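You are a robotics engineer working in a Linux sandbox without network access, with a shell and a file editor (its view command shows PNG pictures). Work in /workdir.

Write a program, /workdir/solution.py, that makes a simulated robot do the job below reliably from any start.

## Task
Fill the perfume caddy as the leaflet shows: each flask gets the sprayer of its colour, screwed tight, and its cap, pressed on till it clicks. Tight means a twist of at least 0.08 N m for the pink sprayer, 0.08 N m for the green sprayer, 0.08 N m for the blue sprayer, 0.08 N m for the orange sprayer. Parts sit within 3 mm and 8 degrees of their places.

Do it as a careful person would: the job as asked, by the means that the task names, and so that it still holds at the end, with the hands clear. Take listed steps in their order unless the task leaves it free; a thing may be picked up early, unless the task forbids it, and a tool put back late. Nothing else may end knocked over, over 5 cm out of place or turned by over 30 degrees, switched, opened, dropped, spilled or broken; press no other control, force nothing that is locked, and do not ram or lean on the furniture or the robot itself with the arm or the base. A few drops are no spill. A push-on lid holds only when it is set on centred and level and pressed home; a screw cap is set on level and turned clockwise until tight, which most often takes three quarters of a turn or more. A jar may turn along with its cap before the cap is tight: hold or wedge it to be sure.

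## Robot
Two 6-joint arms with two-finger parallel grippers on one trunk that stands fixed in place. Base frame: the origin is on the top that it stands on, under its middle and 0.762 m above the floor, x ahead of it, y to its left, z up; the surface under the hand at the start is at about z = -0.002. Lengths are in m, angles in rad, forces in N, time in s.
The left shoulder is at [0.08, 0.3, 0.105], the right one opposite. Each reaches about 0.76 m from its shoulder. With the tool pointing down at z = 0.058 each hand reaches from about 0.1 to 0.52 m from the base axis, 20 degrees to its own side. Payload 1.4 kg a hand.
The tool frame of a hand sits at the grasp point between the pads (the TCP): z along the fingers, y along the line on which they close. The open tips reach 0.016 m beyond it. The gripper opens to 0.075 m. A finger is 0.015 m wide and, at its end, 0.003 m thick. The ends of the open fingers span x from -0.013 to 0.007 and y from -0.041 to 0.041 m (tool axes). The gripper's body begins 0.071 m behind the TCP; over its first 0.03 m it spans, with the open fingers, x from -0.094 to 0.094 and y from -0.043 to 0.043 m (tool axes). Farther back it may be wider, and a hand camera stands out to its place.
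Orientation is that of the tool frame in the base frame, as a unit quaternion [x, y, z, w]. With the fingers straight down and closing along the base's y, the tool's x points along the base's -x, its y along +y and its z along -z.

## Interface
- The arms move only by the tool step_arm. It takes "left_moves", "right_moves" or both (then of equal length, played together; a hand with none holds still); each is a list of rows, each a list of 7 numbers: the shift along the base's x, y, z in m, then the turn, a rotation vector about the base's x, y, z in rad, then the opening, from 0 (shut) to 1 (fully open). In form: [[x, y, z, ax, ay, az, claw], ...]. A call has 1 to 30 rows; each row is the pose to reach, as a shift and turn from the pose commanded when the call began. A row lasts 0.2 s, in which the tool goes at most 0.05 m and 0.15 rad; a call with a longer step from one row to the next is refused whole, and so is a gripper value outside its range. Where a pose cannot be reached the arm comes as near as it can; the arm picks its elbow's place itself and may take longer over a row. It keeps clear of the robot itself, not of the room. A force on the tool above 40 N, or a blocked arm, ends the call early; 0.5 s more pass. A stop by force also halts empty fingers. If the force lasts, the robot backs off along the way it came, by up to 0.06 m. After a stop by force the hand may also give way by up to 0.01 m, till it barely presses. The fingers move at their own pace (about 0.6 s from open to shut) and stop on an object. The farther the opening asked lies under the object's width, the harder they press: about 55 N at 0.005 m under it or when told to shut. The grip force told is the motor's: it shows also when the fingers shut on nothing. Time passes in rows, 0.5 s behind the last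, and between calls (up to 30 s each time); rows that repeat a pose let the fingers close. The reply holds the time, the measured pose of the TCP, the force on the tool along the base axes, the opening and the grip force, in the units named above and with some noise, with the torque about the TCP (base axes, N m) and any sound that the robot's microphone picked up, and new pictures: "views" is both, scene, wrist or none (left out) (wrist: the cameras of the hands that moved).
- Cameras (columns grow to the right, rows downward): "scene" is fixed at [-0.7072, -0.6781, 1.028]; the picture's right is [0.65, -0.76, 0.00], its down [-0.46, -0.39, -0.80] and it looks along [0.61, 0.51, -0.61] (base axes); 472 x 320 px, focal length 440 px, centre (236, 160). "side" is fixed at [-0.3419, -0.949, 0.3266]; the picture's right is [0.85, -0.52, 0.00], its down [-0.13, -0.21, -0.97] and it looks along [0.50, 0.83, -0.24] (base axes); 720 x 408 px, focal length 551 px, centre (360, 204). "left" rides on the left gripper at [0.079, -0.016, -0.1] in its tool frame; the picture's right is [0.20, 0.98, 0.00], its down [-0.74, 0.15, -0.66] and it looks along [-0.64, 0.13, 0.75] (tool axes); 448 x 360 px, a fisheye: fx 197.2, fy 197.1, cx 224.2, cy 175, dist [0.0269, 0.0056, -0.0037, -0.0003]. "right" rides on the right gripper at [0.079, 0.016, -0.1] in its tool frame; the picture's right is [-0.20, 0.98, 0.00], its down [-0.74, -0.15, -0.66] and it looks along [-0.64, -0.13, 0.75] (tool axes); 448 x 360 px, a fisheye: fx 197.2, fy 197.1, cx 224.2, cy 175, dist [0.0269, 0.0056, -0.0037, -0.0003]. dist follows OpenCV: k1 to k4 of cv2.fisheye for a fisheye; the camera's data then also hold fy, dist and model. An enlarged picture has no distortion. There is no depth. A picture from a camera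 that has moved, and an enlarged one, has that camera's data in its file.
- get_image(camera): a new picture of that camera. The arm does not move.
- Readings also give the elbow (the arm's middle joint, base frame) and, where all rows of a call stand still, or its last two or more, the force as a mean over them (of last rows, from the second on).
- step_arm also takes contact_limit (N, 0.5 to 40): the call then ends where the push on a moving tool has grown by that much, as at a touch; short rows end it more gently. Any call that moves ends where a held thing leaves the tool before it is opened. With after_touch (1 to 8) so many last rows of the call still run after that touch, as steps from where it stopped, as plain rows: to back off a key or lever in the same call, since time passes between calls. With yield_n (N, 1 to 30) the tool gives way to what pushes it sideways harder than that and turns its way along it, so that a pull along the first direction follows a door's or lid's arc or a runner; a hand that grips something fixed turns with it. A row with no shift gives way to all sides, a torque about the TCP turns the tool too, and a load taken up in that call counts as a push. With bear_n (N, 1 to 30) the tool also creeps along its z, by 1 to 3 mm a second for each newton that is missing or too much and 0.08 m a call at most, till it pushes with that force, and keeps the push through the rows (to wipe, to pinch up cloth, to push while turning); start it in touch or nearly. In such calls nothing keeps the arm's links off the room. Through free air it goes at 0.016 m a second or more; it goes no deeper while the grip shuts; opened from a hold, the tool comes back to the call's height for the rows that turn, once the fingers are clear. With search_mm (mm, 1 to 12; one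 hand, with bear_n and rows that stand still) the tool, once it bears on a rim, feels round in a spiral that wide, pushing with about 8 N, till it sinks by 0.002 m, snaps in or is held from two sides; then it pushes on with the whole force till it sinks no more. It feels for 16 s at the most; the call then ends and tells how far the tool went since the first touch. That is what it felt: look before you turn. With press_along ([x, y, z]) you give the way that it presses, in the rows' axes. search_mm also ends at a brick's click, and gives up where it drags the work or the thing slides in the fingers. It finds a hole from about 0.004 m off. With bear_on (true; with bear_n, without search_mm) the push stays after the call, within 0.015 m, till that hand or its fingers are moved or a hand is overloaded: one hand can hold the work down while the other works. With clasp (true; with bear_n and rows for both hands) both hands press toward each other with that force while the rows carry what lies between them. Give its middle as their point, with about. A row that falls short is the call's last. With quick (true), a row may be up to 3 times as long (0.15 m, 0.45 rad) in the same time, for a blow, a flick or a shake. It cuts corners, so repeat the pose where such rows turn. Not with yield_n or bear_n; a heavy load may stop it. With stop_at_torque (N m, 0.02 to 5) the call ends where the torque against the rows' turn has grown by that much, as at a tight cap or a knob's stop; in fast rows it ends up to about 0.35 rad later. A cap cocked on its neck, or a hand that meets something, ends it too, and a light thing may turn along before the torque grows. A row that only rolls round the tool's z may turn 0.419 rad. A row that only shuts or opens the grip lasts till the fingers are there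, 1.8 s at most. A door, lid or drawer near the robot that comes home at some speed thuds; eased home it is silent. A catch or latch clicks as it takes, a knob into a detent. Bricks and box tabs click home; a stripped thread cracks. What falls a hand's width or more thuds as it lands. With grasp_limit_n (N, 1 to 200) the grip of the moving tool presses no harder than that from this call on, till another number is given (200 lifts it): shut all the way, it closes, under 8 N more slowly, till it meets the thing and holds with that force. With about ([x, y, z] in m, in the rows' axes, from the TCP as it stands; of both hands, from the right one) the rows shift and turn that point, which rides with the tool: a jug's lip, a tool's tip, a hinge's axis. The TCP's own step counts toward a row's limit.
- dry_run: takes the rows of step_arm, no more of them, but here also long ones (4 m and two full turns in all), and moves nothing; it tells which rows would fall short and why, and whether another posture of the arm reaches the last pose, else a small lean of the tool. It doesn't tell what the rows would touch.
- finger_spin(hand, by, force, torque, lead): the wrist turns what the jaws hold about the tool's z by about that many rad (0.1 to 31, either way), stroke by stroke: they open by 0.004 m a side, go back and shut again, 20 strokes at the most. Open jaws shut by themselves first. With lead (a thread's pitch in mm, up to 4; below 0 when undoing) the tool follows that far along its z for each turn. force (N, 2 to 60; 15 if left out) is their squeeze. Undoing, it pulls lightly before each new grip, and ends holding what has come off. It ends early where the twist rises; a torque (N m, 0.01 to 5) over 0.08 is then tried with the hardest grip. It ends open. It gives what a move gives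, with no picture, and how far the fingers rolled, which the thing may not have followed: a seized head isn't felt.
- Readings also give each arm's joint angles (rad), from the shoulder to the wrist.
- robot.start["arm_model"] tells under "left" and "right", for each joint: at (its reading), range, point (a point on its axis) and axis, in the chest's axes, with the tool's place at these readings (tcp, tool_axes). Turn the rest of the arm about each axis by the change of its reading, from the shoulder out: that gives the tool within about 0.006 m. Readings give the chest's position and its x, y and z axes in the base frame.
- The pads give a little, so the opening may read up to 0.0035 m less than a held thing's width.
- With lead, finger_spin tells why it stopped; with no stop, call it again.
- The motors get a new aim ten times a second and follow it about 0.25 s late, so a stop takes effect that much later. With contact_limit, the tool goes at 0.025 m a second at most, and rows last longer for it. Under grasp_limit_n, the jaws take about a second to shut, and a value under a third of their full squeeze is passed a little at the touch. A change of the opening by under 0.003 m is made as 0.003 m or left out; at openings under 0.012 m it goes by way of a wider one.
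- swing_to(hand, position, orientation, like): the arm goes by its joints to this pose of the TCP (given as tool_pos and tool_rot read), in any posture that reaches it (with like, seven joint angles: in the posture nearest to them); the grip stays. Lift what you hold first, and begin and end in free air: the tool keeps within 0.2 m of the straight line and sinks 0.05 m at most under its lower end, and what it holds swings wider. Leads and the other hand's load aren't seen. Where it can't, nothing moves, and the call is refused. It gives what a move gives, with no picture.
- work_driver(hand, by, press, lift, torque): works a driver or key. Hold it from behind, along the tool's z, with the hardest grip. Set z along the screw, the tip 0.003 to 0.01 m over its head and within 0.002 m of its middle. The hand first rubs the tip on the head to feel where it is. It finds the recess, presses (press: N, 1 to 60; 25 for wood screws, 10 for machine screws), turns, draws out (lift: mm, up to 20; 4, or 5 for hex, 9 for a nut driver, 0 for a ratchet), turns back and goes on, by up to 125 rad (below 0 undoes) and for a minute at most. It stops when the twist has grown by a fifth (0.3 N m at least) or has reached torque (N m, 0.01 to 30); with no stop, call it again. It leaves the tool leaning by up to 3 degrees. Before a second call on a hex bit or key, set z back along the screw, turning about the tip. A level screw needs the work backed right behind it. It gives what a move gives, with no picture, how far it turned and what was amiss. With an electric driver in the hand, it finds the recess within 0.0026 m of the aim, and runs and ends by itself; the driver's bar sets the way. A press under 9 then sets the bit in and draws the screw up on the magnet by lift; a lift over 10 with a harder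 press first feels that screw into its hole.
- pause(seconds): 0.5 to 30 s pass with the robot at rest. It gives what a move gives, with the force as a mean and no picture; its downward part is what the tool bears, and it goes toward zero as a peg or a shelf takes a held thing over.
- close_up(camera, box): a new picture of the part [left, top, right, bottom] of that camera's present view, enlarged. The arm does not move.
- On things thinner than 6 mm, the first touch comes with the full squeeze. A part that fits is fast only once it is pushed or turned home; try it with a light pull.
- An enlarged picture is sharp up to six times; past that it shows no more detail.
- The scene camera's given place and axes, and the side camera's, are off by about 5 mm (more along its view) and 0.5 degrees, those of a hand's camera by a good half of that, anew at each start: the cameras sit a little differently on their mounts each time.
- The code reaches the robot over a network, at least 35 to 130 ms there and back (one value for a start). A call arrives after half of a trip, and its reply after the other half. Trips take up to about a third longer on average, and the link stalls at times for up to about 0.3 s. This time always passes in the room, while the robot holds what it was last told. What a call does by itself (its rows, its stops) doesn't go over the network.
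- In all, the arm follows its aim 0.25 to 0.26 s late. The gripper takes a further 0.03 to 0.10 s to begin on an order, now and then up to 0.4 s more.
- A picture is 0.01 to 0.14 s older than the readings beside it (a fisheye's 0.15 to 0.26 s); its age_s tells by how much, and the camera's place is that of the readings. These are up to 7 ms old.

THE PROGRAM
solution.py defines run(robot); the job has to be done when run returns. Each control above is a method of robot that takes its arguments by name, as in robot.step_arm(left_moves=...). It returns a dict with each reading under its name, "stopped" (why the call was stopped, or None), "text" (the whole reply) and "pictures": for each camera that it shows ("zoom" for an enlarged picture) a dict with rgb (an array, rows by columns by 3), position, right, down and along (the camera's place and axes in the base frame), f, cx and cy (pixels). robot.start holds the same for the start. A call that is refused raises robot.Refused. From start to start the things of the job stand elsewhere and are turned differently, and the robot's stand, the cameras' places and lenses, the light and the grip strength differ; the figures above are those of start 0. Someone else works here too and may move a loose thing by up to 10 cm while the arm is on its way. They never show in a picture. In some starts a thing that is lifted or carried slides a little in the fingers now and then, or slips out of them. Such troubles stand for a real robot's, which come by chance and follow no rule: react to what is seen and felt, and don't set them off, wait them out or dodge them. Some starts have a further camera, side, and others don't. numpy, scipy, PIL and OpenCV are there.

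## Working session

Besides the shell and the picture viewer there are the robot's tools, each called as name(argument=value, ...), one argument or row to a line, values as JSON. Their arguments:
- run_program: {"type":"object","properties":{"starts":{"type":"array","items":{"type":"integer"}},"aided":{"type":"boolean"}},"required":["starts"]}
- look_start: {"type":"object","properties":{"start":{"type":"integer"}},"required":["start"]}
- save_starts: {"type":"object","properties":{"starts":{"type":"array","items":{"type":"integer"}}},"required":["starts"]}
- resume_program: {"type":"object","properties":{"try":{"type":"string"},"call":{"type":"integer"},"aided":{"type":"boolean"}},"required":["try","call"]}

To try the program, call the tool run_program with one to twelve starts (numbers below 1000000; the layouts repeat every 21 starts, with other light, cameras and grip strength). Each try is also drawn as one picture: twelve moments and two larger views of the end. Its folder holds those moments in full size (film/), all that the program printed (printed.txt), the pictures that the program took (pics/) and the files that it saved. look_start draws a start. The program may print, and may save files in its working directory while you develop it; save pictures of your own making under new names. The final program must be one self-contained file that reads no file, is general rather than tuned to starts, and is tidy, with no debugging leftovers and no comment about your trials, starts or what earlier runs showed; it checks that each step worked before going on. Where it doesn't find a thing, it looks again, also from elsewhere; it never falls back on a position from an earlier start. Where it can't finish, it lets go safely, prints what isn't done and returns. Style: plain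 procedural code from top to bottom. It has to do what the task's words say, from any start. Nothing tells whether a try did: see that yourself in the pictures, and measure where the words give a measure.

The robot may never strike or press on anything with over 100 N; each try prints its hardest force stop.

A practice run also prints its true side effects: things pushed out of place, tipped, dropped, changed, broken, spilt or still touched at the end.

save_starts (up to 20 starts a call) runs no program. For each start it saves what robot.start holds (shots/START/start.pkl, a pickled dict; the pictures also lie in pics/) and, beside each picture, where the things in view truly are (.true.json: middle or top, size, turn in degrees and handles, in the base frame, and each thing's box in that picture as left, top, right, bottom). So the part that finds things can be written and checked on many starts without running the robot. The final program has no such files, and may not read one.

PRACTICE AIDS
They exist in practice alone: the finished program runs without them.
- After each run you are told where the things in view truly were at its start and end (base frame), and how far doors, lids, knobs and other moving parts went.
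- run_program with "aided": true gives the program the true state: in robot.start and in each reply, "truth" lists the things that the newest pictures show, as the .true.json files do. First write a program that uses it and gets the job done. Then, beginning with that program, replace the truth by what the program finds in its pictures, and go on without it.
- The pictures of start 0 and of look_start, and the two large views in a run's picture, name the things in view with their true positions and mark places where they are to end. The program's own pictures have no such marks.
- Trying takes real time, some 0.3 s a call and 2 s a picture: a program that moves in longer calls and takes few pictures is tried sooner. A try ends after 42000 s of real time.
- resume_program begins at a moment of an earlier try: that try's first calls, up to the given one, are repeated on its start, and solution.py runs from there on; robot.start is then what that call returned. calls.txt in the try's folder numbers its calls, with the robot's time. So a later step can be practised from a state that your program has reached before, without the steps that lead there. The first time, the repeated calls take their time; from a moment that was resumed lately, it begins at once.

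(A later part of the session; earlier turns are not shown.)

```bash
cd /workdir && cat src/01_base.py src/02_arm.py
```

```text
"""Fills the perfume caddy as its leaflet shows.

The arms first survey the table and calibrate themselves on their own pictures. Then the
flasks, the sprayers, the caps, the funnel and the dropper are set in, in the leaflet's
order. Poses are 4x4 matrices in the base frame; lengths are in m and angles in rad.
"""
from types import SimpleNamespace as Record

import cv2
import numpy as np
from scipy import ndimage
from scipy.linalg import block_diag
from scipy.spatial import ConvexHull, cKDTree
from scipy.spatial.transform import Rotation

MM = 0.001
DEG = np.pi / 180
X, Y, Z = np.eye(3)
RANDOM = np.random.default_rng(0)


# ---------------------------------------------------------------- geometry

def rot(vector):
    """Rotation matrices of rotation vectors."""
    vector = np.asarray(vector, float)
    return Rotation.from_rotvec(vector.reshape(-1, 3)).as_matrix().reshape(vector.shape + (3,))


def turn(axis, angle):
    return rot(np.multiply.outer(angle, axis))


def rotvec(matrix):
    return Rotation.from_matrix(matrix).as_rotvec()


def frame(position=(0, 0, 0), rotation=np.eye(3)):
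    position = np.asarray(position, float)
    pose = np.zeros(np.broadcast_shapes(position.shape[:-1], rotation.shape[:-2]) + (4, 4))
    pose[..., :3, :3], pose[..., :3, 3], pose[..., 3, 3] = rotation, position, 1
    return pose


def invert(pose):
    back = np.swapaxes(pose[..., :3, :3], -1, -2)
    return frame(-(back @ pose[..., :3, 3:])[..., 0], back)


def to_world(pose, points):
    return np.asarray(points, float) @ pose[:3, :3].T + pose[:3, 3]


def to_local(pose, points):
    return (np.asarray(points, float) - pose[:3, 3]) @ pose[:3, :3]


def shifted(pose, shift):
    return frame(pose[..., :3, 3] + shift, pose[..., :3, :3])


def nudged(pose, step):
    """The pose shifted by step[:3] and turned about its own origin by step[3:]."""
    return frame(pose[..., :3, 3] + step[..., :3], rot(step[..., 3:]) @ pose[..., :3, :3])


def difference(pose, reference):
    """The step that nudges the reference to the pose."""
    spin = rotvec(pose[..., :3, :3] @ np.swapaxes(reference[..., :3, :3], -1, -2))
    return np.concatenate([pose[..., :3, 3] - reference[..., :3, 3], spin], -1)


def norm(vectors):
    return np.sqrt(dot(vectors, vectors))


def unit(vectors):
    return vectors / (norm(vectors)[..., None] + 1e-12)


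def dot(a, b):
    return np.einsum("...i,...i->...", a, b)


def heading(vector):
    return np.arctan2(vector[..., 1], vector[..., 0])


def wrap(angle, period=2 * np.pi):
    return (angle + period / 2) % period - period / 2


def ramp(value, low, high):
    return np.clip((value - low) / (high - low), 0, 1)


def grid(*axes):
    return np.stack(np.meshgrid(*axes, indexing="ij"), -1)


def search(worth, *ranges, count=1500):
    """The best values within the ranges, and their worth, by random trials that narrow down."""
    low, high = np.transpose(ranges)
    trials = RANDOM.uniform(low, high, (count, len(low)))
    for spread in np.geomspace(0.12, 0.02, 6):
        best = trials[np.argsort(-worth(*trials.T))[:12]]
        changes = spread * (high - low) * RANDOM.normal(size=(12, *best.shape)) * RANDOM.uniform(size=(12, *best.shape))
        trials = np.clip(np.vstack([best, *(best + 2 * changes)]), low, high)
    values = worth(*trials.T)
    return trials[values.argmax()], values.max()


# ---------------------------------------------------------------- arms

DOWN = np.diag([-1.0, 1.0, -1.0])
SHOULDER_OUT, UPPER_ARM, FOREARM, FOREARM_RISE, WRIST_LINK = 0.02, 0.264, 0.245, 0.06, 0.074
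WRIST_TO_TCP = np.array([0.044, 0.0, 0.1663])
FULL_OPENING = 0.075
JOINT_LOW = np.array([-2.5, -1.536, 0.035, -1.536, -1.536, -2.059])
JOINT_HIGH = np.array([2.5, 2.059, 3.054, 1.536, 1.536, 2.059])
JOINT_LAG = np.array([0.22, 0.5, 0.3, 0.22, 0.2, 0.25]) * DEG
JOINT_PLAY = np.array([0.15, 0.03, 0.02, 0.04, 0.06, 0.06]) * DEG
JOINT_STIFFNESS = np.array([80, 80, 80, 10, 10, 10])
JOINT_SLACK = np.array([0.09, 0.06, 0.06, 0.08, 0.09, 0.09]) * DEG

# A calibration holds joint offsets, the camera's and the base's misplacement, and joint flexes.
OFFSETS, MOUNT, BASE, FLEXES = slice(0, 6), slice(6, 12), slice(12, 18), slice(18, 22)
CALIBRATION_UNITS = np.repeat([DEG, DEG, MM, DEG, MM, DEG, 0.001], [3, 3, 3, 3, 3, 3, 4])
CALIBRATION_MEAN = CALIBRATION_UNITS * [0, 0.3, -0.4, 0.7, 0, 0, 0, 0, 0, 0, 0, 0,
                                        2, 0, -3, 0, -0.9, 0, 7, 9, 63, 73]
CALIBRATION_SPREAD = CALIBRATION_UNITS * [0.7, 0.6, 0.7, 3, 2, 3.5, 2.2, 2.2, 2.6, 0.25, 0.25, 0.25,
                                          12, 4, 3, 0.3, 0.4, 0.01, 3, 6, 20, 20]


def tool_pose(position, look=0.0, lean=0.0):
    """Fingers down and the camera facing the heading `look`; a positive lean raises it."""
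    return frame(position, turn(Z, look) @ turn(Y, lean) @ DOWN)


def arm_points(q):
    """Shoulder, elbow, forearm end, wrist centre and wrist link axes, seen from the arm's base."""
    plane = turn(Z, q[..., 0])
    shoulder = plane @ (SHOULDER_OUT * X)
    elbow = shoulder + plane @ turn(Y, q[..., 1]) @ (UPPER_ARM * Z)
    end = elbow + plane @ turn(Y, q[..., 1] + q[..., 2]) @ np.array([-FOREARM_RISE, 0, FOREARM])
    link = plane @ turn(Y, q[..., 1:4].sum(-1) - np.pi)
    return shoulder, elbow, end, end - link @ (WRIST_LINK * Z), link


def forward(base, q):
    *_, wrist, link = arm_points(q)
    rotation = link @ turn(X, -q[..., 4]) @ turn(Z, -q[..., 5]) @ DOWN
    return base @ frame(wrist + rotation @ WRIST_TO_TCP, rotation)


def inverse(base, pose):
    """Joint angles for tool poses; a pose out of reach gives an elbow beyond its range."""
    pose = invert(base) @ pose
    wrist = pose[..., :3, 3] - pose[..., :3, :3] @ WRIST_TO_TCP
    yaw = heading(wrist)
    m = turn(Z, -yaw) @ pose[..., :3, :3] @ DOWN
    pitch = np.arctan2(m[..., 0, 2], m[..., 2, 2])
    swing = np.arcsin(np.clip(m[..., 1, 2], -1, 1))
    roll = -np.arctan2(m[..., 1, 0], m[..., 1, 1])
    out = norm(wrist[..., :2]) - SHOULDER_OUT + WRIST_LINK * np.sin(pitch)
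    up = wrist[..., 2] + WRIST_LINK * np.cos(pitch)
    length = np.hypot(FOREARM, FOREARM_RISE)
    cosine = (out ** 2 + up ** 2 - UPPER_ARM ** 2 - length ** 2) / (2 * UPPER_ARM * length)
    bend = np.arccos(np.clip(cosine, -1, 1))
    lift = np.arctan2(out, up) - np.arctan2(length * np.sin(bend), UPPER_ARM + length * cosine)
    elbow = np.where(cosine > 0.995, -1.0, bend + np.arctan2(FOREARM_RISE, FOREARM))
    return np.stack([yaw, lift, elbow, pitch + np.pi - lift - elbow, swing, roll], -1)


def joint_error(q, calibration):
    """True minus read joint angles: fixed offsets, and flex under the arm's weight."""
    shoulder, elbow, end, wrist, link = arm_points(q)
    hand = (forward(np.eye(4), q) @ np.array([-0.03, 0, -0.09, 1]))[..., :3]
    arms = [hand + 0.6 * end + 1.2 * elbow - 2.8 * shoulder, hand + 0.8 * end - 1.8 * elbow, hand - end, hand - wrist]
    axes = [link[..., 1]] * 3 + [-link[..., 0]]
    moments = np.stack([dot(axis, np.cross(Z, lever)) for axis, lever in zip(axes, arms)], -1)
    error = np.zeros(q.shape) + calibration[OFFSETS]
    error[..., 1:5] += calibration[FLEXES] * moments
    error[..., 3:5] += 0.06 * DEG * np.tanh(moments[..., 2:] / 0.005)
    return error


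def set_calibration(arm, calibration):
    arm.calibration = calibration
    arm.base = nudged(arm.given_base, calibration[BASE])
    arm.mount = nudged(arm.given_mount, calibration[MOUNT])


def as_read(arm, q):
    return q - arm.slack - joint_error(q - arm.calibration[OFFSETS], arm.calibration)


def joint_room(arm, q):
    """How far true joint angles are from the nearest end of their ranges."""
    q = q - arm.calibration[OFFSETS]
    return np.minimum(q - JOINT_LOW, JOINT_HIGH - q).min(-1)


def joints(arm):
    return arm.driven + arm.slack + joint_error(arm.driven, arm.calibration)


def tool(arm):
    return forward(arm.base, joints(arm))


def read_pose(reply, name):
    return frame(reply[name + "_tool_pos"], Rotation.from_quat(reply[name + "_tool_rot"]).as_matrix())


def make_arm(robot, name):
    start = robot.start
    points, lens = start["arm_model"][name]["point"], start["pictures"][name]
    base = frame(np.round(np.add(start["chest position"], [*points[0][:2], points[1][2]]), 3))
    side, pose = np.sign(base[1, 3]), read_pose(start, name)
    camera_axes = rot(rotvec(np.transpose([lens["right"], lens["down"], lens["along"]])))
    arm = Record(robot=robot, name=name, side=side, lens=lens, given_base=base,
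                 given_mount=frame([0.079, -side * 0.016, -0.1], pose[:3, :3].T @ camera_axes),
                 belief=CALIBRATION_MEAN, doubt=np.diag(CALIBRATION_SPREAD ** 2), command=pose,
                 driven=inverse(base, pose), lag=np.zeros(6), slack=np.zeros(6), opening=FULL_OPENING, held=None,
                 way_out=None)
    set_calibration(arm, CALIBRATION_MEAN)
    take_readings(arm, start)
    return arm


def take_readings(arm, reply):
    arm.reading = read_pose(reply, arm.name)
    arm.q = inverse(arm.given_base, arm.reading)
    arm.driven = np.clip(arm.driven, arm.q - JOINT_PLAY, arm.q + JOINT_PLAY)
    arm.width = reply[arm.name + "_width"]
    arm.force = np.array(reply[arm.name + "_force"])
    arm.torque = np.array(reply[arm.name + "_wrist_torque"])
    arm.text = reply["text"]
    carry_along(arm)


def carry_along(arm):
    if arm.held:
        arm.held.pose = tool(arm) @ arm.grip


def send(arm, poses, opening=None, **options):
    """Commands poses (as the arm reads them), one a row. Returns why it stopped, or None."""
    arm.opening = arm.opening if opening is None else float(np.clip(opening, 0, FULL_OPENING))
    heard = ""
    for first in range(0, len(poses), 20):
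        batch = np.array(poses[first:first + 20])
        rows = np.c_[difference(batch, arm.command), np.full(len(batch), arm.opening / FULL_OPENING)]
        reply = arm.robot.step_arm(**{arm.name + "_moves": rows.tolist()}, **options)
        if not reply["stopped"]:
            slack = JOINT_PLAY + 2 * JOINT_LAG
            for q in inverse(arm.given_base, batch):
                arm.driven = np.clip(arm.driven, q - slack, q + slack)
        take_readings(arm, reply)
        heard = arm.text = heard + arm.text
        stopped = reply["stopped"] or ("out of reach" if "out of reach" in heard else None)
        arm.command = arm.reading if stopped else batch[-1]
        if stopped:
            arm.lag = np.zeros(6)
            return stopped
    return None


def follow(arm, path, pace=1.0, **options):
    """Moves through true joint angles, leading each joint by what its friction holds back."""
    knots = np.vstack([inverse(arm.given_base, arm.command) - arm.lag, as_read(arm, np.atleast_2d(path))])
    fine = np.vstack([np.linspace(a, b, 12) for a, b in zip(knots, knots[1:])])
    poses = forward(arm.given_base, fine)
    steps = difference(poses[1:], poses[:-1])
    cost = np.max([norm(steps[:, :3]) / 0.036, norm(steps[:, 3:]) / 0.115,
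                   np.abs(np.diff(fine, axis=0)).max(1) / 0.16], 0) / pace
    clock = np.r_[0, np.cumsum(cost + 1e-9)]
    ticks = clock[-1] - np.r_[np.arange(0.9, clock[-1], 1.0)[::-1], min(0.3, clock[-1] / 2), 0]
    rows, last = [], knots[0]
    for tick in ticks:
        q = np.array([np.interp(tick, clock, joint) for joint in fine.T])
        arm.lag = np.clip(arm.lag + 1.5 * (q - last), -JOINT_LAG - JOINT_PLAY, JOINT_LAG + JOINT_PLAY)
        rows.append(np.clip(q + arm.lag, JOINT_LOW + 0.004, JOINT_HIGH - 0.004))
        last = q
    return send(arm, forward(arm.given_base, np.array(rows)), **options)


def pressing(arm, q, force, point):
    """The joint angles to aim for at q, so that a point of the hand presses down with a force in N."""
    spot = to_local(forward(arm.base, q), point)
    rises = ((forward(arm.base, q + 1e-6 * np.eye(6)) @ frame(spot))[:, 2, 3] - point[2]) / 1e-6
    return q - force * rises / JOINT_STIFFNESS


def line(start, end, step=0.01):
    """Poses on the straight way from start to end, without the start."""
    change = difference(end, start)
    count = int(max(norm(change[:3]), 0.1 * norm(change[3:])) / step) + 1
    return nudged(start, np.outer(np.arange(1, count + 1) / count, change))
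```

```bash
cd /workdir && cat src/03_camera.py src/04_shapes.py src/05_edges.py
```

```text
# ---------------------------------------------------------------- pictures

def lens_gain(lens, angle):
    return np.polyval([*lens["dist"][::-1], 1], angle ** 2)


def to_pixels(lens, points):
    """Array coordinates (column, row) of points in the camera's axes."""
    if lens.get("model") == "fisheye":
        radius = norm(points[..., :2]) + 1e-12
        angle = np.minimum(np.arctan2(radius, points[..., 2]), 1.5)
        scale = angle * lens_gain(lens, angle) / radius
    else:
        scale = 1 / np.maximum(points[..., 2], 1e-3)
    focal = np.array([lens["f"], lens.get("fy", lens["f"])])
    return points[..., :2] * scale[..., None] * focal + [lens["cx"] - 0.5, lens["cy"] - 0.5]


def to_rays(lens, pixels):
    flat = (pixels - np.array([lens["cx"] - 0.5, lens["cy"] - 0.5])) / [lens["f"], lens.get("fy", lens["f"])]
    if lens.get("model") == "fisheye":
        radius = angle = norm(flat) + 1e-12
        for _ in range(5):
            angle = radius / lens_gain(lens, angle)
        flat = flat * (np.tan(np.minimum(angle, 1.5)) / radius)[..., None]
    return unit(np.concatenate([flat, np.ones_like(flat[..., :1])], -1))


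def project(view, points):
    return to_pixels(view.lens, to_local(view.pose, points))


def look_up(image, pixels):
    flat = pixels.reshape(-1, 2).astype(np.float32)
    sheet = np.pad(flat, ((0, 512 - len(flat) % 512), (0, 0))).reshape(-1, 512, 2)
    values = cv2.remap(image, sheet, None, cv2.INTER_LINEAR, borderMode=cv2.BORDER_REPLICATE)
    return values.reshape((-1,) + image.shape[2:])[:len(flat)].reshape(pixels.shape[:-1] + image.shape[2:])


def in_picture(view, points):
    local = to_local(view.pose, points)
    return (look_up(view.clear, to_pixels(view.lens, local)) > 0) & (local[..., 2] > 0.01)


def cover(view, clouds, margin=0.012):
    """The pixels that convex clouds of points cover, with a margin given as an angle."""
    image = np.ones(view.rgb.shape[:2], np.uint8)
    for points in clouds:
        points = points[to_local(view.pose, points)[:, 2] > 0.01]
        if len(points):
            cv2.fillConvexPoly(image, cv2.convexHull(np.clip(project(view, points), -3e4, 3e4).astype(np.int32)), 0)
    return cv2.distanceTransform(image, cv2.DIST_L2, 3) <= margin * view.lens["f"]


def make_view(arm, picture):
    """A picture with its camera's pose and a mask of the pixels that show the room."""
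    view = Record(arm=arm, lens=picture, rgb=np.ascontiguousarray(picture["rgb"]), pose=tool(arm) @ arm.mount)
    clear = ~cover(view, edge_clouds(hand_bodies(tool(arm), arm.width)))
    if picture.get("model") == "fisheye":
        rows, columns = np.indices(clear.shape)
        clear &= np.hypot(rows - picture["cy"], columns - picture["cx"]) < 1.12 * picture["f"]
    view.clear = np.pad(clear[3:-3, 3:-3], 3).astype(np.uint8)
    return view


def wide_view(arm):
    return make_view(arm, arm.robot.get_image(camera=arm.name)["pictures"][arm.name])


def zoom_view(arm, box):
    reply = arm.robot.close_up(camera=arm.name, box=[int(edge) for edge in box])
    return make_view(arm, reply["pictures"]["zoom"])


def view_of(arm, points, border=5):
    """An enlarged picture that holds the points, or None if they are out of sight."""
    height, width = arm.lens["rgb"].shape[:2]
    pixels = to_pixels(arm.lens, to_local(tool(arm) @ arm.mount, points))
    middle, half = (pixels.max(0) + pixels.min(0)) / 2, np.maximum(np.ptp(pixels, axis=0) / 2 + border, 24)
    low, high = np.maximum(middle - half, 0), np.minimum(middle + half, [width, height])
    return zoom_view(arm, [*low, *high]) if (high - low).min() > 16 else None


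# ---------------------------------------------------------------- shapes (given in mm)

COLOURS = ("pink", "green", "blue", "orange")
PAINTS = (None, *COLOURS, "gold", "white", "black", "steel", "ground")


def box(x, y, z):
    return grid(x, y, z).reshape(-1, 3).astype(float)


def lathe(*profile, at=(0, 0), sides=24):
    """Corners of the body of revolution with the given (radius, height) pairs."""
    angles = np.arange(sides) * 2 * np.pi / sides
    return np.array([(at[0] + r * np.cos(a), at[1] + r * np.sin(a), z) for r, z in profile for a in angles])


def solid(corners, paint=None, opaque=True, spacing=3.0):
    """A convex piece. Its edge samples hold a point, a direction and both faces' normals."""
    corners = np.asarray(corners, float) * MM
    hull = ConvexHull(corners)
    samples = [np.zeros((0, 4, 3))]
    for (face, corner), other in np.ndenumerate(hull.neighbors):
        first, second = hull.equations[[face, other], :3]
        if spacing and other > face and first @ second < 0.9999:
            a, b = corners[np.delete(hull.simplices[face], corner)]
            count = max(1, round(norm(b - a) / (spacing * MM)))
            if norm(b - a) > 0.3 * MM:
                samples.append([(a + (b - a) * (k + 0.5) / count, unit(b - a), first, second) for k in range(count)])
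    middle = (corners.min(0) + corners.max(0)) / 2
    planes, bevels = np.unique(hull.equations.round(7) + 0.0, axis=0), unit(np.delete(box(*[(-1, 0, 1)] * 3), 13, 0))
    return Record(corners=corners, planes=planes, bounds=np.r_[planes, np.c_[bevels, -(corners @ bevels.T).max(0)]],
                  paint=paint, opaque=opaque, samples=np.vstack(samples), middle=middle, radius=norm(corners - middle).max())


def marking(corners, facing=1, spacing=3.0):
    """A flat outline on a top or bottom face, such as the mouth of a hole."""
    piece = solid(np.vstack([corners, corners - 0.02 * Z]), None, False, spacing)
    piece.samples = piece.samples[piece.samples[:, 2:, 2].max(1) > 0.9]
    piece.samples[:, 2:] = unit(facing * Z + 0.35 * np.cross(piece.samples[:, 1:2], [Z, -Z]))
    return piece


def make_body(name, solids, pose=np.eye(4), **more):
    counts = [len(piece.samples) for piece in solids]
    corners = np.vstack([piece.corners for piece in solids])
    return Record(name=name, solids=solids, pose=pose, corners=corners, radius=norm(corners).max(),
                  samples=np.vstack([piece.samples for piece in solids]),
                  opaque=np.repeat([piece.opaque for piece in solids], counts),
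                  paints=np.repeat([PAINTS.index(piece.paint) for piece in solids], counts), **more)


def placed(body, pose):
    return Record(**{**vars(body), "pose": pose})


def edge_clouds(bodies):
    return [to_world(body.pose, np.vstack([piece.corners, piece.samples[:, 0]]))
            for body in bodies for piece in body.solids]


def flask_solids(colour):
    label = box((14.1, 14.2), (-11, 11), (-0.55, 13.45))
    return [solid(box((-14, 14), (-14, 14), (-34, 24.5)), opaque=False, spacing=0),
            solid(lathe((7.3, 24.5), (7.3, 34)), opaque=False, spacing=0),
            solid(box((-11.6, 11.6), (-11.6, 11.6), (-26.5, 17.7)), colour),
            *[solid(label @ turn(Z, k * np.pi / 2), "white") for k in range(4)]]


def sprayer_solids(colour):
    return [solid(lathe((10.9, -8), (10.9, 8)), colour),
            solid(lathe((6.5, 8), (6.5, 21), (5.5, 22), sides=16), "steel"),
            solid(lathe((1.6, -54), (1.6, -8), sides=14), "white")]


def cap_solids(colour):
    return [solid(lathe((12.55, -13.6), (12.55, 12.6), (11.3, 14)), colour),
            *[marking(lathe(rim), facing=-1) for rim in ((8.1, -13.6), (6.6, -12.3))]]


def funnel_solids(_):
    return [solid(lathe((16, -18), (16, -8.6), (3, 5.3), sides=36), "steel"),
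            solid(lathe((3.05, 5.3), (3.05, 18), sides=14))]


def dropper_solids(_):
    return [solid(lathe((8.5, -5.3), (8.5, 5.6)), "gold"),
            solid(lathe((5.7, 5.6), (6.6, 10), (6.6, 22), (5.8, 25), (4.2, 26.7), (1, 27.5), sides=16), "black"),
            solid(lathe((3.6, -26.5), (3.6, -5.3), sides=14))]


def make_part(kind, colour=None):
    solids = dict(flask=flask_solids, sprayer=sprayer_solids, cap=cap_solids, funnel=funnel_solids,
                  dropper=dropper_solids)[kind](colour)
    return make_body(f"{colour} {kind}" if colour else kind, solids, None, kind=kind, colour=colour,
                     core=next(piece for piece in solids if piece.paint), missed=0, seated=False, fast=False)


POCKETS = dict(zip(COLOURS, (-117.0, -57.0, 3.0, 63.0)))
BOSS, HOLE = (120.0, -19.9), (120.0, 25.5)
CADDY_HALF, BOARD_HALF, BOARD_MIDDLE = (147.15, 42.7), (410, 125), (-92.5, 20)
BOARD_TOP, TABLE_TOP = -28, -34
STANDS = [(-382, 105, 22), (-307, 105, 22), (-112, 105, 22), (-37, 105, 22), (113, 105, -4)]


def caddy_solids():
    return [solid(box(*np.outer(CADDY_HALF, (-1, 1)), (BOARD_TOP + 1, -0.7)), spacing=8),
            solid(lathe((13, 0), (13, 5), (11, 7), at=BOSS)),
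            *[marking(lathe(rim, at=HOLE, sides=16)) for rim in ((5.7, 0), (4.15, -1.5))],
            *[marking(box((x - half, x + half), (-half, half), (z,)), spacing=5)
              for x in POCKETS.values() for half, z in ((16.2, 0), (14.7, -1.5))]]


def board_solids():
    corners = [lathe((12, TABLE_TOP), (12, BOARD_TOP), at=BOARD_MIDDLE + np.subtract(BOARD_HALF, 12) * (x, y), sides=12)
               for x in (-1, 1) for y in (-1, 1)]
    return [solid(np.vstack(corners), spacing=16),
            *[solid(box((x - 14, x + 14), (y - 14, y + 14), (BOARD_TOP, top)), spacing=8) for x, y, top in STANDS],
            *[marking(lathe((3, top - 1), at=(x, y), sides=12)) for x, y, top in STANDS[:4]]]


def ground_under(world, points):
    """Height of the table, the board or the caddy under the points."""
    on_board = (np.abs(to_local(world.board.pose, points)[..., :2] / MM - BOARD_MIDDLE) < BOARD_HALF).all(-1)
    on_caddy = (np.abs(to_local(world.caddy.pose, points)[..., :2] / MM) < CADDY_HALF).all(-1)
    return world.board.pose[2, 3] + MM * np.select([on_caddy, on_board], [0, BOARD_TOP], TABLE_TOP)


def chest_solids():
    """The chest of drawers behind the board, with its handles and the leaflet on its easel."""
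    handles = [np.vstack([box((-x, x), (y, 0), (z - 5, z + 5)) for x, y in ((54, -1), (40, -21), (18, -34))])
               for z in (12, 81)]
    leaflet = box((-210, 210), (0, 3), (-10, 292)) @ turn(X, 30 * DEG) + (0, -19, 140)
    return [*[solid(box((-165.5, 165.5), (0, 12), z), spacing=12) for z in ((-22, 43), (49, 113))],
            solid(box((-170, 170), (6, 220), (TABLE_TOP, 127)), spacing=0),
            solid(leaflet, spacing=12),
            solid(np.vstack([leaflet, box((-210, 210), (160,), (127,))]), opaque=False, spacing=0),
            *[solid(corners, opaque=False, spacing=0) for corners in handles]]


def finger_piece(*sections):
    """Corners of a finger's stretch from (z, x of its slanted edge, thickness) sections."""
    return np.vstack([box((back, 7), (0, thickness), (z,)) for z, back, thickness in sections])


FINGER_SECTIONS = [(16, -4, 3), (-15, -33, 8), (-35, -57, 16), (-48, -95, 23), (-68, -95, 23)]
FINGERS = [make_body("finger", [solid(finger_piece(*pair) * [1, side, 1])
                                for pair in zip(FINGER_SECTIONS, FINGER_SECTIONS[1:])]) for side in (-1, 1)]
PALM = make_body("palm", [solid(box((-90, 9), (-45, 45), (-86, -66))),
                          solid(lathe((30, -190), (30, -86), at=(-44, 0), sides=12)),
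                          solid(box((-91, -70), (-20, 20), (-113, -86)))])


def hand_bodies(pose, width):
    return [placed(PALM, pose)] + [placed(finger, pose @ frame(side * width / 2 * Y))
                                   for finger, side in zip(FINGERS, (-1, 1))]


def hidden(points, eye, bodies, margin=-0.25 * MM):
    """Which points have a body, grown by the margin, between them and the eye."""
    covered = np.zeros(len(points), bool)
    if not len(points):
        return covered
    middle = points.mean(0)
    spread = norm(points - middle).max() + margin
    for body in bodies:
        if norm(np.cross(body.pose[:3, 3] - middle, unit(eye - middle))) > body.radius + spread:
            continue
        start, origin = to_local(body.pose, points), to_local(body.pose, eye)
        way = origin - start
        for piece in body.solids:
            if not piece.opaque:
                continue
            share = np.clip(dot(piece.middle - start, way) / dot(way, way), 0, 1)
            near = ~covered & (norm(start + share[:, None] * way - piece.middle) < piece.radius + margin)
            if near.any():
                height = start[near] @ piece.planes[:, :3].T + piece.planes[:, 3] - margin
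                rate = way[near] @ piece.planes[:, :3].T + 1e-12
                enter = np.where(rate < 0, -height / rate, 0).max(1)
                covered[near] = np.where(rate > 0, -height / rate, 1).min(1) > np.maximum(enter, 0)
    return covered


def distance(body, points):
    """At least how far the points are outside the body; negative inside."""
    local = to_local(body.pose, points)
    return np.min([(local @ piece.bounds[:, :3].T + piece.bounds[:, 3]).max(-1) for piece in body.solids], 0)


# ---------------------------------------------------------------- matching shapes to pictures

def outline(view, body, others=()):
    """The body's edge samples that the view shows, with their directions across the edges."""
    eye = view.pose[:3, 3]
    points, along, first, second = np.moveaxis(body.samples @ body.pose[:3, :3].T, 1, 0)
    points = points + body.pose[:3, 3]
    sight = unit(eye - points)
    facing = (dot(first, sight) > 0).astype(int) + (dot(second, sight) > 0)
    shown = ((facing == 1) | (facing == 2) & (dot(first, second) < 0.85)) & (np.abs(dot(along, sight)) < 0.95)
    shown &= in_picture(view, points)
    shown[shown] = ~hidden((points + 2 * MM * sight * ~body.opaque[:, None])[shown], eye, [body, *others])
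    across = unit(np.cross(along, sight))
    across *= np.sign(dot(across, first + second))[:, None]
    return Record(points=points[shown], along=along[shown], across=across[shown], index=np.flatnonzero(shown),
                  paints=np.where(facing == 1, body.paints, 0)[shown],
                  grain=(norm(eye - points) / view.lens["f"])[shown])


STEPS = np.linspace(-1, 1, 49)


def edge_profiles(view, edges, reach):
    """How much the picture looks like the edge, at STEPS of the reach across each sample."""
    middle = project(view, edges.points)
    across = project(view, edges.points + edges.across * reach) - middle
    along = project(view, edges.points + edges.along * 0.5 * MM) - middle
    pixels = middle[:, None] + across[:, None] * STEPS[:, None]
    rgb = np.mean([look_up(view.rgb, pixels + k * along[:, None]) for k in (-1, 0, 1)], 0, dtype=np.float32)
    step = reach * (STEPS[1] - STEPS[0])
    blur = max(1.0, 0.7 * np.median(edges.grain) / step)
    slope = norm(ndimage.gaussian_filter1d(np.log(rgb + 15), blur, axis=1, order=1, mode="nearest")) * 2.5 * blur
    before, after = np.roll(slope, 1, 1), np.roll(slope, -1, 1)
    peak = (slope > before) & (slope >= after) & (np.abs(STEPS) < 0.99)
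    edges.offsets = reach * STEPS + peak * step * (after - before) / (4 * slope - 2 * (after + before) + 1e-9)
    edges.strength = peak * slope ** 2 / (slope ** 2 + 0.12 ** 2 + (0.3 * slope.max(1, keepdims=True)) ** 2)
    if edges.paints.any():
        paint = (look_up(paint_map(view), pixels.round()) >> edges.paints[:, None] & 1).astype(np.float32)
        paint, gap = ndimage.gaussian_filter1d(paint, 0.5 * MM / step, axis=1), round(1.3 * MM / step)
        inside, outside = [paint.take(np.arange(len(STEPS)) + shift, 1, mode="clip") for shift in (-gap, gap)]
        fits = inside * (1 - outside * (edges.paints < PAINTS.index("white"))[:, None])
        edges.strength *= np.where(edges.paints[:, None], 0.2 + 0.8 * fits, 0.8)
    return edges


def gather_edges(views, body, reach, others=()):
    found = []
    for number, view in enumerate(views):
        edges = outline(view, body, others)
        if len(edges.points) > 5:
            edges.view = np.full(len(edges.points), number)
            found.append(vars(edge_profiles(view, edges, reach)))
    return Record(**{key: np.concatenate([each[key] for each in found]) for key in found[0]}) if found else None


def nearest_edges(edges, expected, tolerance):
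    """Offset and weight of the best picture edge near where each sample is expected."""
    tolerance = np.hypot(tolerance, 0.7 * edges.grain)
    merit = edges.strength * np.exp(-0.5 * ((edges.offsets - expected[:, None]) / tolerance[:, None]) ** 2)
    best = np.arange(len(merit)), merit.argmax(1)
    return edges.offsets[best], merit[best]


def edge_noise(edges):
    return 4 * np.hypot(0.15 * MM, 0.4 * edges.grain)


def levers(edges, origin):
    return np.c_[edges.across, np.cross(edges.points - origin, edges.across)]


def refine(body, views, spread, reaches=(4 * MM, 2 * MM), others=()):
    """Moves the body onto the edges in the views, about as far as the spread allows."""
    prior, support = body.pose, 0.0
    for reach in reaches:
        edges = gather_edges(views, body, reach, others)
        if edges is None:
            return 0.0
        slopes, step = levers(edges, body.pose[:3, 3]), np.zeros(6)
        for tolerance in np.geomspace(0.5, 0.12, 10) * reach:
            offsets, merit = nearest_edges(edges, slopes @ step, tolerance)
            weighted = slopes.T * merit / edge_noise(edges) ** 2
            step = np.linalg.solve(weighted @ slopes + np.diag(spread ** -2.0),
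                                   weighted @ offsets - difference(body.pose, prior) / spread ** 2)
        body.pose, support = nudged(body.pose, step), merit.mean()
    return support
```

```bash
cd /workdir && cat src/06_calibration.py src/07_finding.py
```

```text
# ---------------------------------------------------------------- calibration

def make_stop(arm, views):
    """Pictures taken from one posture."""
    return Record(arm=arm, q=arm.driven, slack=np.zeros(6), views=views)


def camera_pose(stop, calibration):
    q = stop.q + stop.slack + joint_error(stop.q, calibration)
    return forward(nudged(stop.arm.given_base, calibration[BASE]), q) @ nudged(stop.arm.given_mount, calibration[MOUNT])


def place_cameras(stops):
    for stop in stops:
        stop.pose = camera_pose(stop, stop.arm.calibration)
        for view in stop.views:
            view.pose = stop.pose


def linearise(stops):
    """How the cameras move with the arms' calibrations and the stops' joint slacks."""
    place_cameras(stops)
    arms, size = list({stop.arm.name: stop.arm for stop in stops}.values()), len(CALIBRATION_MEAN)
    shared, own = [], []
    for stop in stops:
        moved = np.array([camera_pose(stop, stop.arm.calibration + step) for step in 1e-6 * np.eye(size)])
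        slopes = difference(moved, stop.pose).T / 1e-6
        shared.append([slopes * (arm is stop.arm) for arm in arms])
        own.append(slopes[:, OFFSETS])
    doubt = block_diag(*[arm.doubt for arm in arms], *[np.diag(JOINT_SLACK ** 2)] * len(stops))
    return Record(arms=arms, stops=stops, slopes=np.c_[np.block(shared), block_diag(*own)], prior=np.linalg.inv(doubt))


def adjust(chain, weight, pull):
    """One least-squares step, given the normal equations for the cameras' poses."""
    away = np.concatenate([arm.calibration - arm.belief for arm in chain.arms] + [stop.slack for stop in chain.stops])
    chain.doubt = np.linalg.inv(chain.slopes.T @ weight @ chain.slopes + chain.prior)
    away += chain.doubt @ (chain.slopes.T @ pull - chain.prior @ away)
    shared, own = np.split(away, [-6 * len(chain.stops)])
    for arm, change in zip(chain.arms, np.split(shared, len(chain.arms))):
        set_calibration(arm, arm.belief + change)
    for stop, slack in zip(chain.stops, own.reshape(-1, 6)):
        stop.slack = slack
    place_cameras(chain.stops)


def adopt(chain):
    for arm, own in zip(chain.arms, np.arange(2 * len(CALIBRATION_MEAN)).reshape(2, -1)):
        arm.belief, arm.doubt = arm.calibration, chain.doubt[np.ix_(own, own)]


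def features(view):
    """Distinctive spots, as rows of a ray, its uncertainty and a descriptor."""
    sift = cv2.SIFT_create(550, contrastThreshold=0.02, enable_precise_upscale=True)
    spots, looks = sift.detectAndCompute(cv2.cvtColor(view.rgb, cv2.COLOR_RGB2GRAY), None)
    if not len(spots):
        return np.zeros((0, 132), np.float32)
    rays, size = to_rays(view.lens, np.array([spot.pt for spot in spots])), np.array([spot.size for spot in spots])
    usable = in_picture(view, to_world(view.pose, rays)) & (size < 0.05 * view.lens["f"])
    rows = np.c_[rays, (0.15 + 0.06 * size) / view.lens["f"], np.sqrt(looks / looks.sum(1, keepdims=True))]
    return rows[usable].astype(np.float32)


def match_stops(stops):
    """Pairs of rays from different stops that seem to show the same spot."""
    spots = [np.vstack([features(view) for view in stop.views]) for stop in stops]
    first, pairs = np.cumsum([0] + [len(rows) for rows in spots]), []
    for i, j in zip(*np.triu_indices(len(stops), 1)):
        if len(spots[i]) and len(spots[j]):
            likeness = spots[i][:, 4:] @ spots[j][:, 4:].T
            own, best = np.arange(len(likeness)), likeness.argmax(1)
            mutual, top = likeness.argmax(0)[best] == own, likeness.max(1)
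            likeness[own, best] = 0
            pairs.append(np.c_[first[i] + own, first[j] + best][mutual & (1 - top < 0.62 * (1 - likeness.max(1)))])
    pairs, rows = np.vstack(pairs).T, np.vstack(spots)
    return Record(stop=np.searchsorted(first, pairs, "right") - 1, rays=rows[pairs, :3], noise=np.hypot(*rows[pairs, 3]),
                  repeats=np.bincount(pairs.ravel())[pairs].mean(0))


def meeting_terms(stops, matches, tolerance):
    """Normal equations for camera steps that make matched rays meet."""
    poses = np.array([stop.pose for stop in stops])[matches.stop]
    a, b = (poses[..., :3, :3] @ matches.rays[..., None])[..., 0]
    apart = poses[1, :, :3, 3] - poses[0, :, :3, 3]
    scale = np.hypot(norm(np.cross(a, apart)), norm(np.cross(b, apart)))[:, None] / np.sqrt(2)
    normal = np.cross(a, b) / scale
    miss = dot(normal, apart)
    normal -= unit(apart) * dot(normal, unit(apart))[:, None]
    slopes, row = np.zeros((len(miss), len(stops), 6)), np.arange(len(miss))
    slopes[row, matches.stop[0]] = np.c_[-normal, np.cross(a, np.cross(b, apart)) / scale]
    slopes[row, matches.stop[1]] = np.c_[normal, np.cross(b, np.cross(apart, a)) / scale]
    slopes, noise = slopes.reshape(len(miss), -1), np.hypot(matches.noise, tolerance)
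    weighted = slopes.T / (noise + miss ** 2 / noise / 4) ** 2 / matches.repeats
    return weighted @ slopes, -weighted @ miss


def align_stops(stops, matches):
    for tolerances in np.geomspace(0.06, 0.0003, 18).reshape(2, -1):
        chain = linearise(stops)
        for tolerance in tolerances:
            adjust(chain, *meeting_terms(stops, matches, tolerance))


def align_to_rig(stops, rig, reaches, matches=None, others=()):
    """Adjusts the calibrations till the rig's edges lie on those in the pictures."""
    chain = linearise(stops)
    for reach in reaches:
        seen = [(stop.pose, gather_edges(stop.views, rig, reach, others)) for stop in stops]
        for tolerance in np.geomspace(0.5, 0.12, 6) * reach:
            weights, pulls, merits = np.zeros((len(stops), 6, 6)), np.zeros((len(stops), 6)), [0.0]
            for k, (pose, edges) in enumerate(seen):
                if edges is not None:
                    slopes = -levers(edges, pose[:3, 3])
                    expected = slopes @ difference(stops[k].pose, pose)
                    offsets, merit = nearest_edges(edges, expected, tolerance)
                    weighted = slopes.T * merit / edge_noise(edges) ** 2
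                    weights[k], pulls[k] = weighted @ slopes, weighted @ (offsets - expected)
                    merits.extend(merit)
            weight, pull = meeting_terms(stops, matches, 0) if matches else (0, 0)
            adjust(chain, weight + block_diag(*weights), pull + pulls.ravel())
    chain.support, chain.samples = np.mean(merits), len(merits)
    return chain


def colours_at(views, points):
    """Colours that the views show at the points; NaN where a view doesn't show them."""
    colours = np.full((len(views), len(points), 3), np.nan, np.float32)
    for row, view in zip(colours, views):
        shown = in_picture(view, points)
        row[shown] = look_up(view.rgb, project(view, points[shown]))
    return colours


def find_rig(views):
    """The caddy with its board: a white bar on a dark ground. Returns it and how well it fits."""
    cell = 4 * MM
    places = grid(np.arange(0.05, 0.65, cell), np.arange(-0.6, 0.6, cell), [-0.005 - TABLE_TOP * MM])[:, :, 0]
    whiteness = np.ma.median(np.ma.masked_invalid(colours_at(views, places.reshape(-1, 3)).min(-1)), 0)
    whiteness = np.log(15 + whiteness.filled(np.ma.median(whiteness))).reshape(places.shape[:2])
    around, yaws, scores = grid(*[np.arange(-45, 46) * cell] * 2, [0])[:, :, 0], np.arange(0, 180, 2) * DEG, []
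    for yaw in yaws:
        beyond = (np.abs(around @ turn(Z, yaw))[..., :2] - np.array(CADDY_HALF) * MM).max(-1)
        inside, rim = beyond < 0, (beyond >= 0) & (beyond < 0.02)
        scores.append(cv2.filter2D(whiteness, -1, inside / inside.sum() - rim / rim.sum()))
    best = np.unravel_index(np.argmax(scores), np.shape(scores))
    model = make_body("caddy", caddy_solids() + board_solids())
    rigs = [placed(model, frame(places[best[1:]], turn(Z, yaws[best[0]] + way))) for way in (0, np.pi)]
    fits = [refine(rig, views, np.array([0.01, 0.01, 0.01, 0.01, 0.01, 0.03]), (0.016, 0.008, 0.004)) for rig in rigs]
    rig = rigs[np.argmax(fits)]
    return placed(rig, frame(rig.pose[:3, 3], turn(Z, heading(rig.pose[:3, 0])))), max(fits)


# ---------------------------------------------------------------- finding the things

CELL, SPACE_LOW, SPACE_HIGH = 5 * MM, np.array([-0.62, -0.2, -0.026]), np.array([0.42, 0.3, 0.06])


def find_chest(views, rig):
    """Looks for the chest along the board's far side. Returns it and how well it fits."""
    model = make_body("chest", chest_solids())
    chests = [placed(model, rig.pose @ frame([x, y, 0])) for x in np.arange(-0.27, 0, 0.03) for y in (0.17, 0.2)]
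    spread = np.array([0.02, 0.02, 0.001, 0.001, 0.001, 0.05])
    chest = max(chests, key=lambda each: refine(each, views, spread, (0.024, 0.008), [rig]))
    return chest, refine(chest, views, spread, (0.006,), [rig])


def learn_light(arm, views, rig):
    """Notes how this arm's camera renders the caddy, the board and the table."""
    def typical(xs, ys, z):
        points = to_world(rig.pose, box(xs, ys, (z,)) * MM)
        return np.nanmedian(colours_at([view for view in views if view.arm is arm], points), (0, 1))
    white = typical(range(-140, 100, 10), (-35, -25, 25, 35), 0)
    arm.light = Record(white=white, board=typical(range(-480, 300, 20), (-90, -70, 70), BOARD_TOP) / white,
                       table=typical(range(-480, 300, 20), (-140, -120), TABLE_TOP) / white)


def paint_map(view):
    """For each pixel, one bit for every paint that it could show."""
    if not hasattr(view, "paints"):
        light, focal = view.arm.light, view.lens["f"]
        rgb = cv2.GaussianBlur(view.rgb.astype(np.float32) + 1, (0, 0), 0.3 + focal / 600) / light.white
        hue, depth, value = cv2.split(cv2.cvtColor(rgb, cv2.COLOR_RGB2HSV))
        tint = rgb / (rgb @ np.ones((3, 1), np.float32))
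        board, table = [np.abs(tint - ground / ground.sum()) @ np.ones(3, np.float32) < limit
                        for ground, limit in ((light.board, 0.055), (light.table, 0.11))]
        shade = np.log(value + 0.1)
        detail = cv2.GaussianBlur(np.abs(shade - cv2.GaussianBlur(shade, (0, 0), focal / 100)), (0, 0), focal / 150)
        detail = np.minimum(500 * detail, 255).astype(np.uint8)
        busy = detail > 12 + 1.5 * cv2.medianBlur(detail, int(min(focal / 4, 250)) | 1)
        warm = depth > 1.15 - light.table.min() / light.table.max()
        grey = (depth < 0.3) & ~board & ~table
        masks = dict(pink=(hue > 315) & (depth > 0.3), green=(abs(hue - 125) < 30) & (depth > 0.3),
                     blue=(abs(hue - 217) < 16) & (depth > 0.45), orange=(abs(hue - 25) < 16) & warm,
                     gold=(abs(hue - 37) < 17) & (warm | busy & (depth > 0.5)), white=grey & (value > 0.7 * light.board.max()),
                     black=grey & (value < 0.8 * light.board.max()), steel=(grey | busy & (depth < 0.5)) & ~((abs(hue - 150) < 45) & (depth > 0.15)),
                     ground=(board | table) & ~busy)
        view.paints = sum(mask.astype(np.uint16) << PAINTS.index(paint) for paint, mask in masks.items())
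    return view.paints


def painted(view, *paints):
    return (paint_map(view) & sum(1 << PAINTS.index(paint) for paint in set(paints)) > 0) * view.clear.astype(np.float32)


def paint_votes(views, points, others=()):
    """For each paint and point, how many views show that paint there; row 0 counts all views."""
    votes = np.zeros((len(PAINTS), len(points)), np.int16)
    for view in views:
        local = to_local(view.pose, points).astype(np.float32)
        ahead = np.flatnonzero(local[:, 2] > 0.02)
        bits = look_up((paint_map(view) | 1) * view.clear, to_pixels(view.lens, local[ahead]).round())
        bits[hidden(points[ahead], view.pose[:3, 3], others, 1 * MM)] = 0
        votes[:, ahead] += (bits >> np.arange(len(PAINTS), dtype=np.uint16)[:, None] & 1).astype(np.int16)
    return votes


def paint_space(views, world):
    """Cells over the table, and for each paint the share of the views that show it there."""
    cells = grid(*[np.arange(low, high, CELL) for low, high in zip(SPACE_LOW, SPACE_HIGH)])
    points = to_world(world.board.pose, cells.reshape(-1, 3))
    votes = paint_votes(views, points)
    filled = (votes[0] >= 2) & (votes[PAINTS.index("ground")] < 0.4 * votes[0])
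    filled[filled] = distance(world.chest, points[filled]) > 4 * MM
    votes[:, ~filled] = 0
    votes[:, filled] = paint_votes(views, points[filled], [world.board, world.caddy, world.chest])
    votes[PAINTS.index("ground")] = votes[0] - votes[PAINTS.index("ground")]
    return dict(zip(PAINTS, (votes / (votes[0] + np.float32(1))).reshape((-1,) + cells.shape[:3])))


def blobs(share):
    """Middles of the compact blobs in a paint's shares, in the board's frame, the strongest first."""
    weight = share ** 3
    mass = ndimage.gaussian_filter(weight, 1.2) - 1.5 * ndimage.gaussian_filter(weight, (4, 4, 1.2))
    peaks = np.argwhere((mass == ndimage.maximum_filter(mass, 3)) & (mass > 0.01))
    cells, middles = np.argwhere(weight > 0.005), []
    for middle in sorted(peaks, key=lambda peak: -mass[tuple(peak)])[:60]:
        near = cells[norm(cells - middle) < 8]
        for _ in range(3):
            middle = np.average(near, 0, weight[tuple(near.T)] * np.exp(-(norm(near - middle) / 2.6) ** 4))
        if all(norm(middle - other) > 2.5 for other in middles):
            middles.append(middle)
    return [SPACE_LOW + CELL * middle for middle in middles]


def pointing(axes):
    """Rotations that bring z onto the axes and keep y level."""
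    return turn(Z, heading(axes)) @ turn(Y, np.arccos(np.clip(axes[..., 2], -1, 1)))


def rested(world, part, poses):
    """The poses lowered or raised till the part touches the ground."""
    corners = np.einsum("...ij,nj->...ni", poses[..., :3, :3], part.corners) + poses[..., None, :3, 3]
    inner = 0.7 * corners + 0.3 * poses[..., None, :3, 3]
    return shifted(poses, (ground_under(world, inner) - corners[..., 2]).max(-1)[..., None] * Z)


def filling(part, views, poses, shifts):
    """For each pose and shift, how well the outlines of the part's pieces enclose their paints."""
    scores = []
    for piece in part.solids:
        if not piece.paint or np.ptp(piece.corners, axis=0).min() < MM:
            continue
        corners = piece.corners[::1 + len(piece.corners) // 40]
        corners = corners @ np.swapaxes(poses[:, :3, :3], 1, 2) + poses[:, None, :3, 3]
        middle, score = corners.mean((0, 1)), 0
        for view in views:
            around = turn(Z, np.arange(8) * np.pi / 4)[:, 0] @ pointing(unit(view.pose[:3, 3] - middle)).T
            rim = np.take_along_axis(corners, (corners @ around.T).argmax(1)[..., None], 1)
            rim, around = (rim + np.roll(rim, 1, 1)) / 2, unit(around + np.roll(around, 1, 0))
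            moves, own = project(view, middle + shifts) - project(view, middle), painted(view, piece.paint)
            inside, outside = [project(view, rim + gap * MM * around)[:, None] + moves[:, None]
                               for gap in (-1.5, 6 if piece.paint == "steel" else 3)]
            covered = (own + painted(view, *[other.paint for other in part.solids])) / 2 if piece is part.core else own
            score += (look_up(covered, inside) - 0.8 * look_up(own, outside)).mean(-1) / len(views)
        scores.append(np.maximum(score, 0) + 0.1)
    return np.prod(scores, 0) ** (1 / len(scores))


def likely_poses(world, part, views, middle):
    """Ways in which the part could stand or lie with its main piece near the middle, and a score."""
    tilts = dict(sprayer=np.arange(8, 125, 8), dropper=[80, 100], funnel=[15, 115], cap=[18, 90, 180]).get(part.kind, [90])
    headings = np.arange(0, 360, 6 if part.kind == "sprayer" else 12) * DEG
    upright = turn(Z, np.arange(0, 90, 22.5 if part.kind == "flask" else 90) * DEG)
    turns = np.vstack([upright, *(turn(Z, headings)[:, None] @ turn(Y, np.multiply(tilts, DEG)))])
    poses = frame(middle, turns) @ frame(-part.core.middle)
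    if part.kind == "sprayer":
        shifts = box(*[(-3, 0, 3)] * 3) * MM
    else:
        poses, shifts = rested(world, part, poses), box(*[np.linspace(-9, 9, 7)] * 2, (0,)) * MM
    scores = filling(part, views, poses, shifts)
    poses, scores = shifted(poses, shifts[scores.argmax(1)]), scores.max(1)
    best, chosen = scores.max(), list(poses[:len(upright)])
    while len(chosen) < 7:
        scores -= poses[:, :3, 2] @ chosen[-1][:3, 2] > np.cos(17 * DEG)
        chosen.append(poses[scores.argmax()])
    return best, chosen


def best_views(views, point, others, count):
    """The sharpest views of a point, each from another place."""
    chosen = []
    for view in sorted(views, key=lambda each: norm(each.pose[:3, 3] - point) / each.lens["f"]):
        eye = view.pose[:3, 3]
        if len(chosen) < count and all(norm(eye - other.pose[:3, 3]) > MM for other in chosen) \
                and in_picture(view, point + box(*[(-9, 9)] * 3) * MM).mean() > 0.7 and not hidden(point[None], eye, others):
            chosen.append(view)
    return chosen


def likeness(part, views, others):
    """How well the views show every paint of the part where it is placed, from 0 to 1."""
    edges = gather_edges(views, part, 3 * MM, others)
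    if edges is None:
        return 0.0
    _, merit = nearest_edges(edges, 0 * edges.grain, 0.6 * MM)
    paints = part.paints[edges.index]
    counts = np.bincount(paints)
    means = (np.bincount(paints, merit) + 1.5) / (counts + 10)
    top = max(to_world(part.pose, part.corners)[:, 2]) - part.pose[2, 3]
    votes = paint_votes(views, part.pose[:3, 3] + top * Z + box((-6, 0, 6), (-6, 0, 6), (25,)) * MM)
    taller = len(views) > 3 and not votes[PAINTS.index("ground")].all()
    return np.exp(np.average(np.log(means), weights=np.sqrt(counts))) * (1 - 0.25 * taller)


def fit_part(part, poses, views, others):
    """The part at the best of the poses after refinement, with its likeness."""
    spread, tries = np.repeat([4 * MM, 0.2], 3), [placed(part, pose) for pose in poses]
    for count, reaches, keep in ((5, (5 * MM,), 3), (9, (4 * MM, 2.5 * MM), 1)):
        for each in tries:
            refine(each, views[:count], spread, reaches, others)
            each.likeness = likeness(each, views[:count], others)
        tries = sorted(tries, key=lambda each: -each.likeness)[:keep]
    return tries[0]


def others_than(world, *parts):
    return [body for body in (world.board, world.caddy, world.chest, *world.parts)
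            if body.pose is not None and all(body is not part for part in parts)]


def sightings(world, part, views, space):
    """Fits of the part to the likeliest blobs that no other thing accounts for, the best first."""
    others, tries = others_than(world, part), []
    covered = sum(space[paint] for paint in {piece.paint for piece in part.solids} - {None})
    for middle in blobs(np.minimum(np.minimum(covered, space[None]), 1.4 * space[part.core.paint])):
        point = to_world(world.board.pose, middle)
        if len(tries) < 16 and all(distance(body, point) > 0 for body in others):
            near = best_views(views, point, others, 9)
            if near:
                tries.append((*likely_poses(world, part, near[:6], point), near))
    tries.sort(key=lambda each: -each[0])
    return sorted([fit_part(part, poses, near, others) for _, poses, near in tries[:4]], key=lambda fit: -fit.likeness)


def note_clutter(world, space):
    """Whatever else stands on the table: cells never seen as ground, from the table up."""
    solid_cells = (space["ground"] > 0.88 * space[None]) & (space[None] > 0.7)
    world.clutter = np.cumprod(solid_cells, 2).astype(bool) & solid_cells[..., :3].all(2, keepdims=True)
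    sort_out_clutter(world)


def sort_out_clutter(world):
    """Takes the known things out of the clutter, and measures the room around the rest."""
    points = to_world(world.board.pose, SPACE_LOW + CELL * np.argwhere(world.clutter[..., :1]))
    known = np.min([distance(body, points) for body in others_than(world)], 0) < 12 * MM
    for arm in world.arms:
        known |= norm((points - arm.base[:3, 3])[:, :2]) < 0.15
    world.clutter[world.clutter[..., 0]] &= ~known[:, None]
    world.room = CELL * ndimage.distance_transform_edt(~np.pad(world.clutter, ((0, 0), (0, 0), (0, 14))))
```

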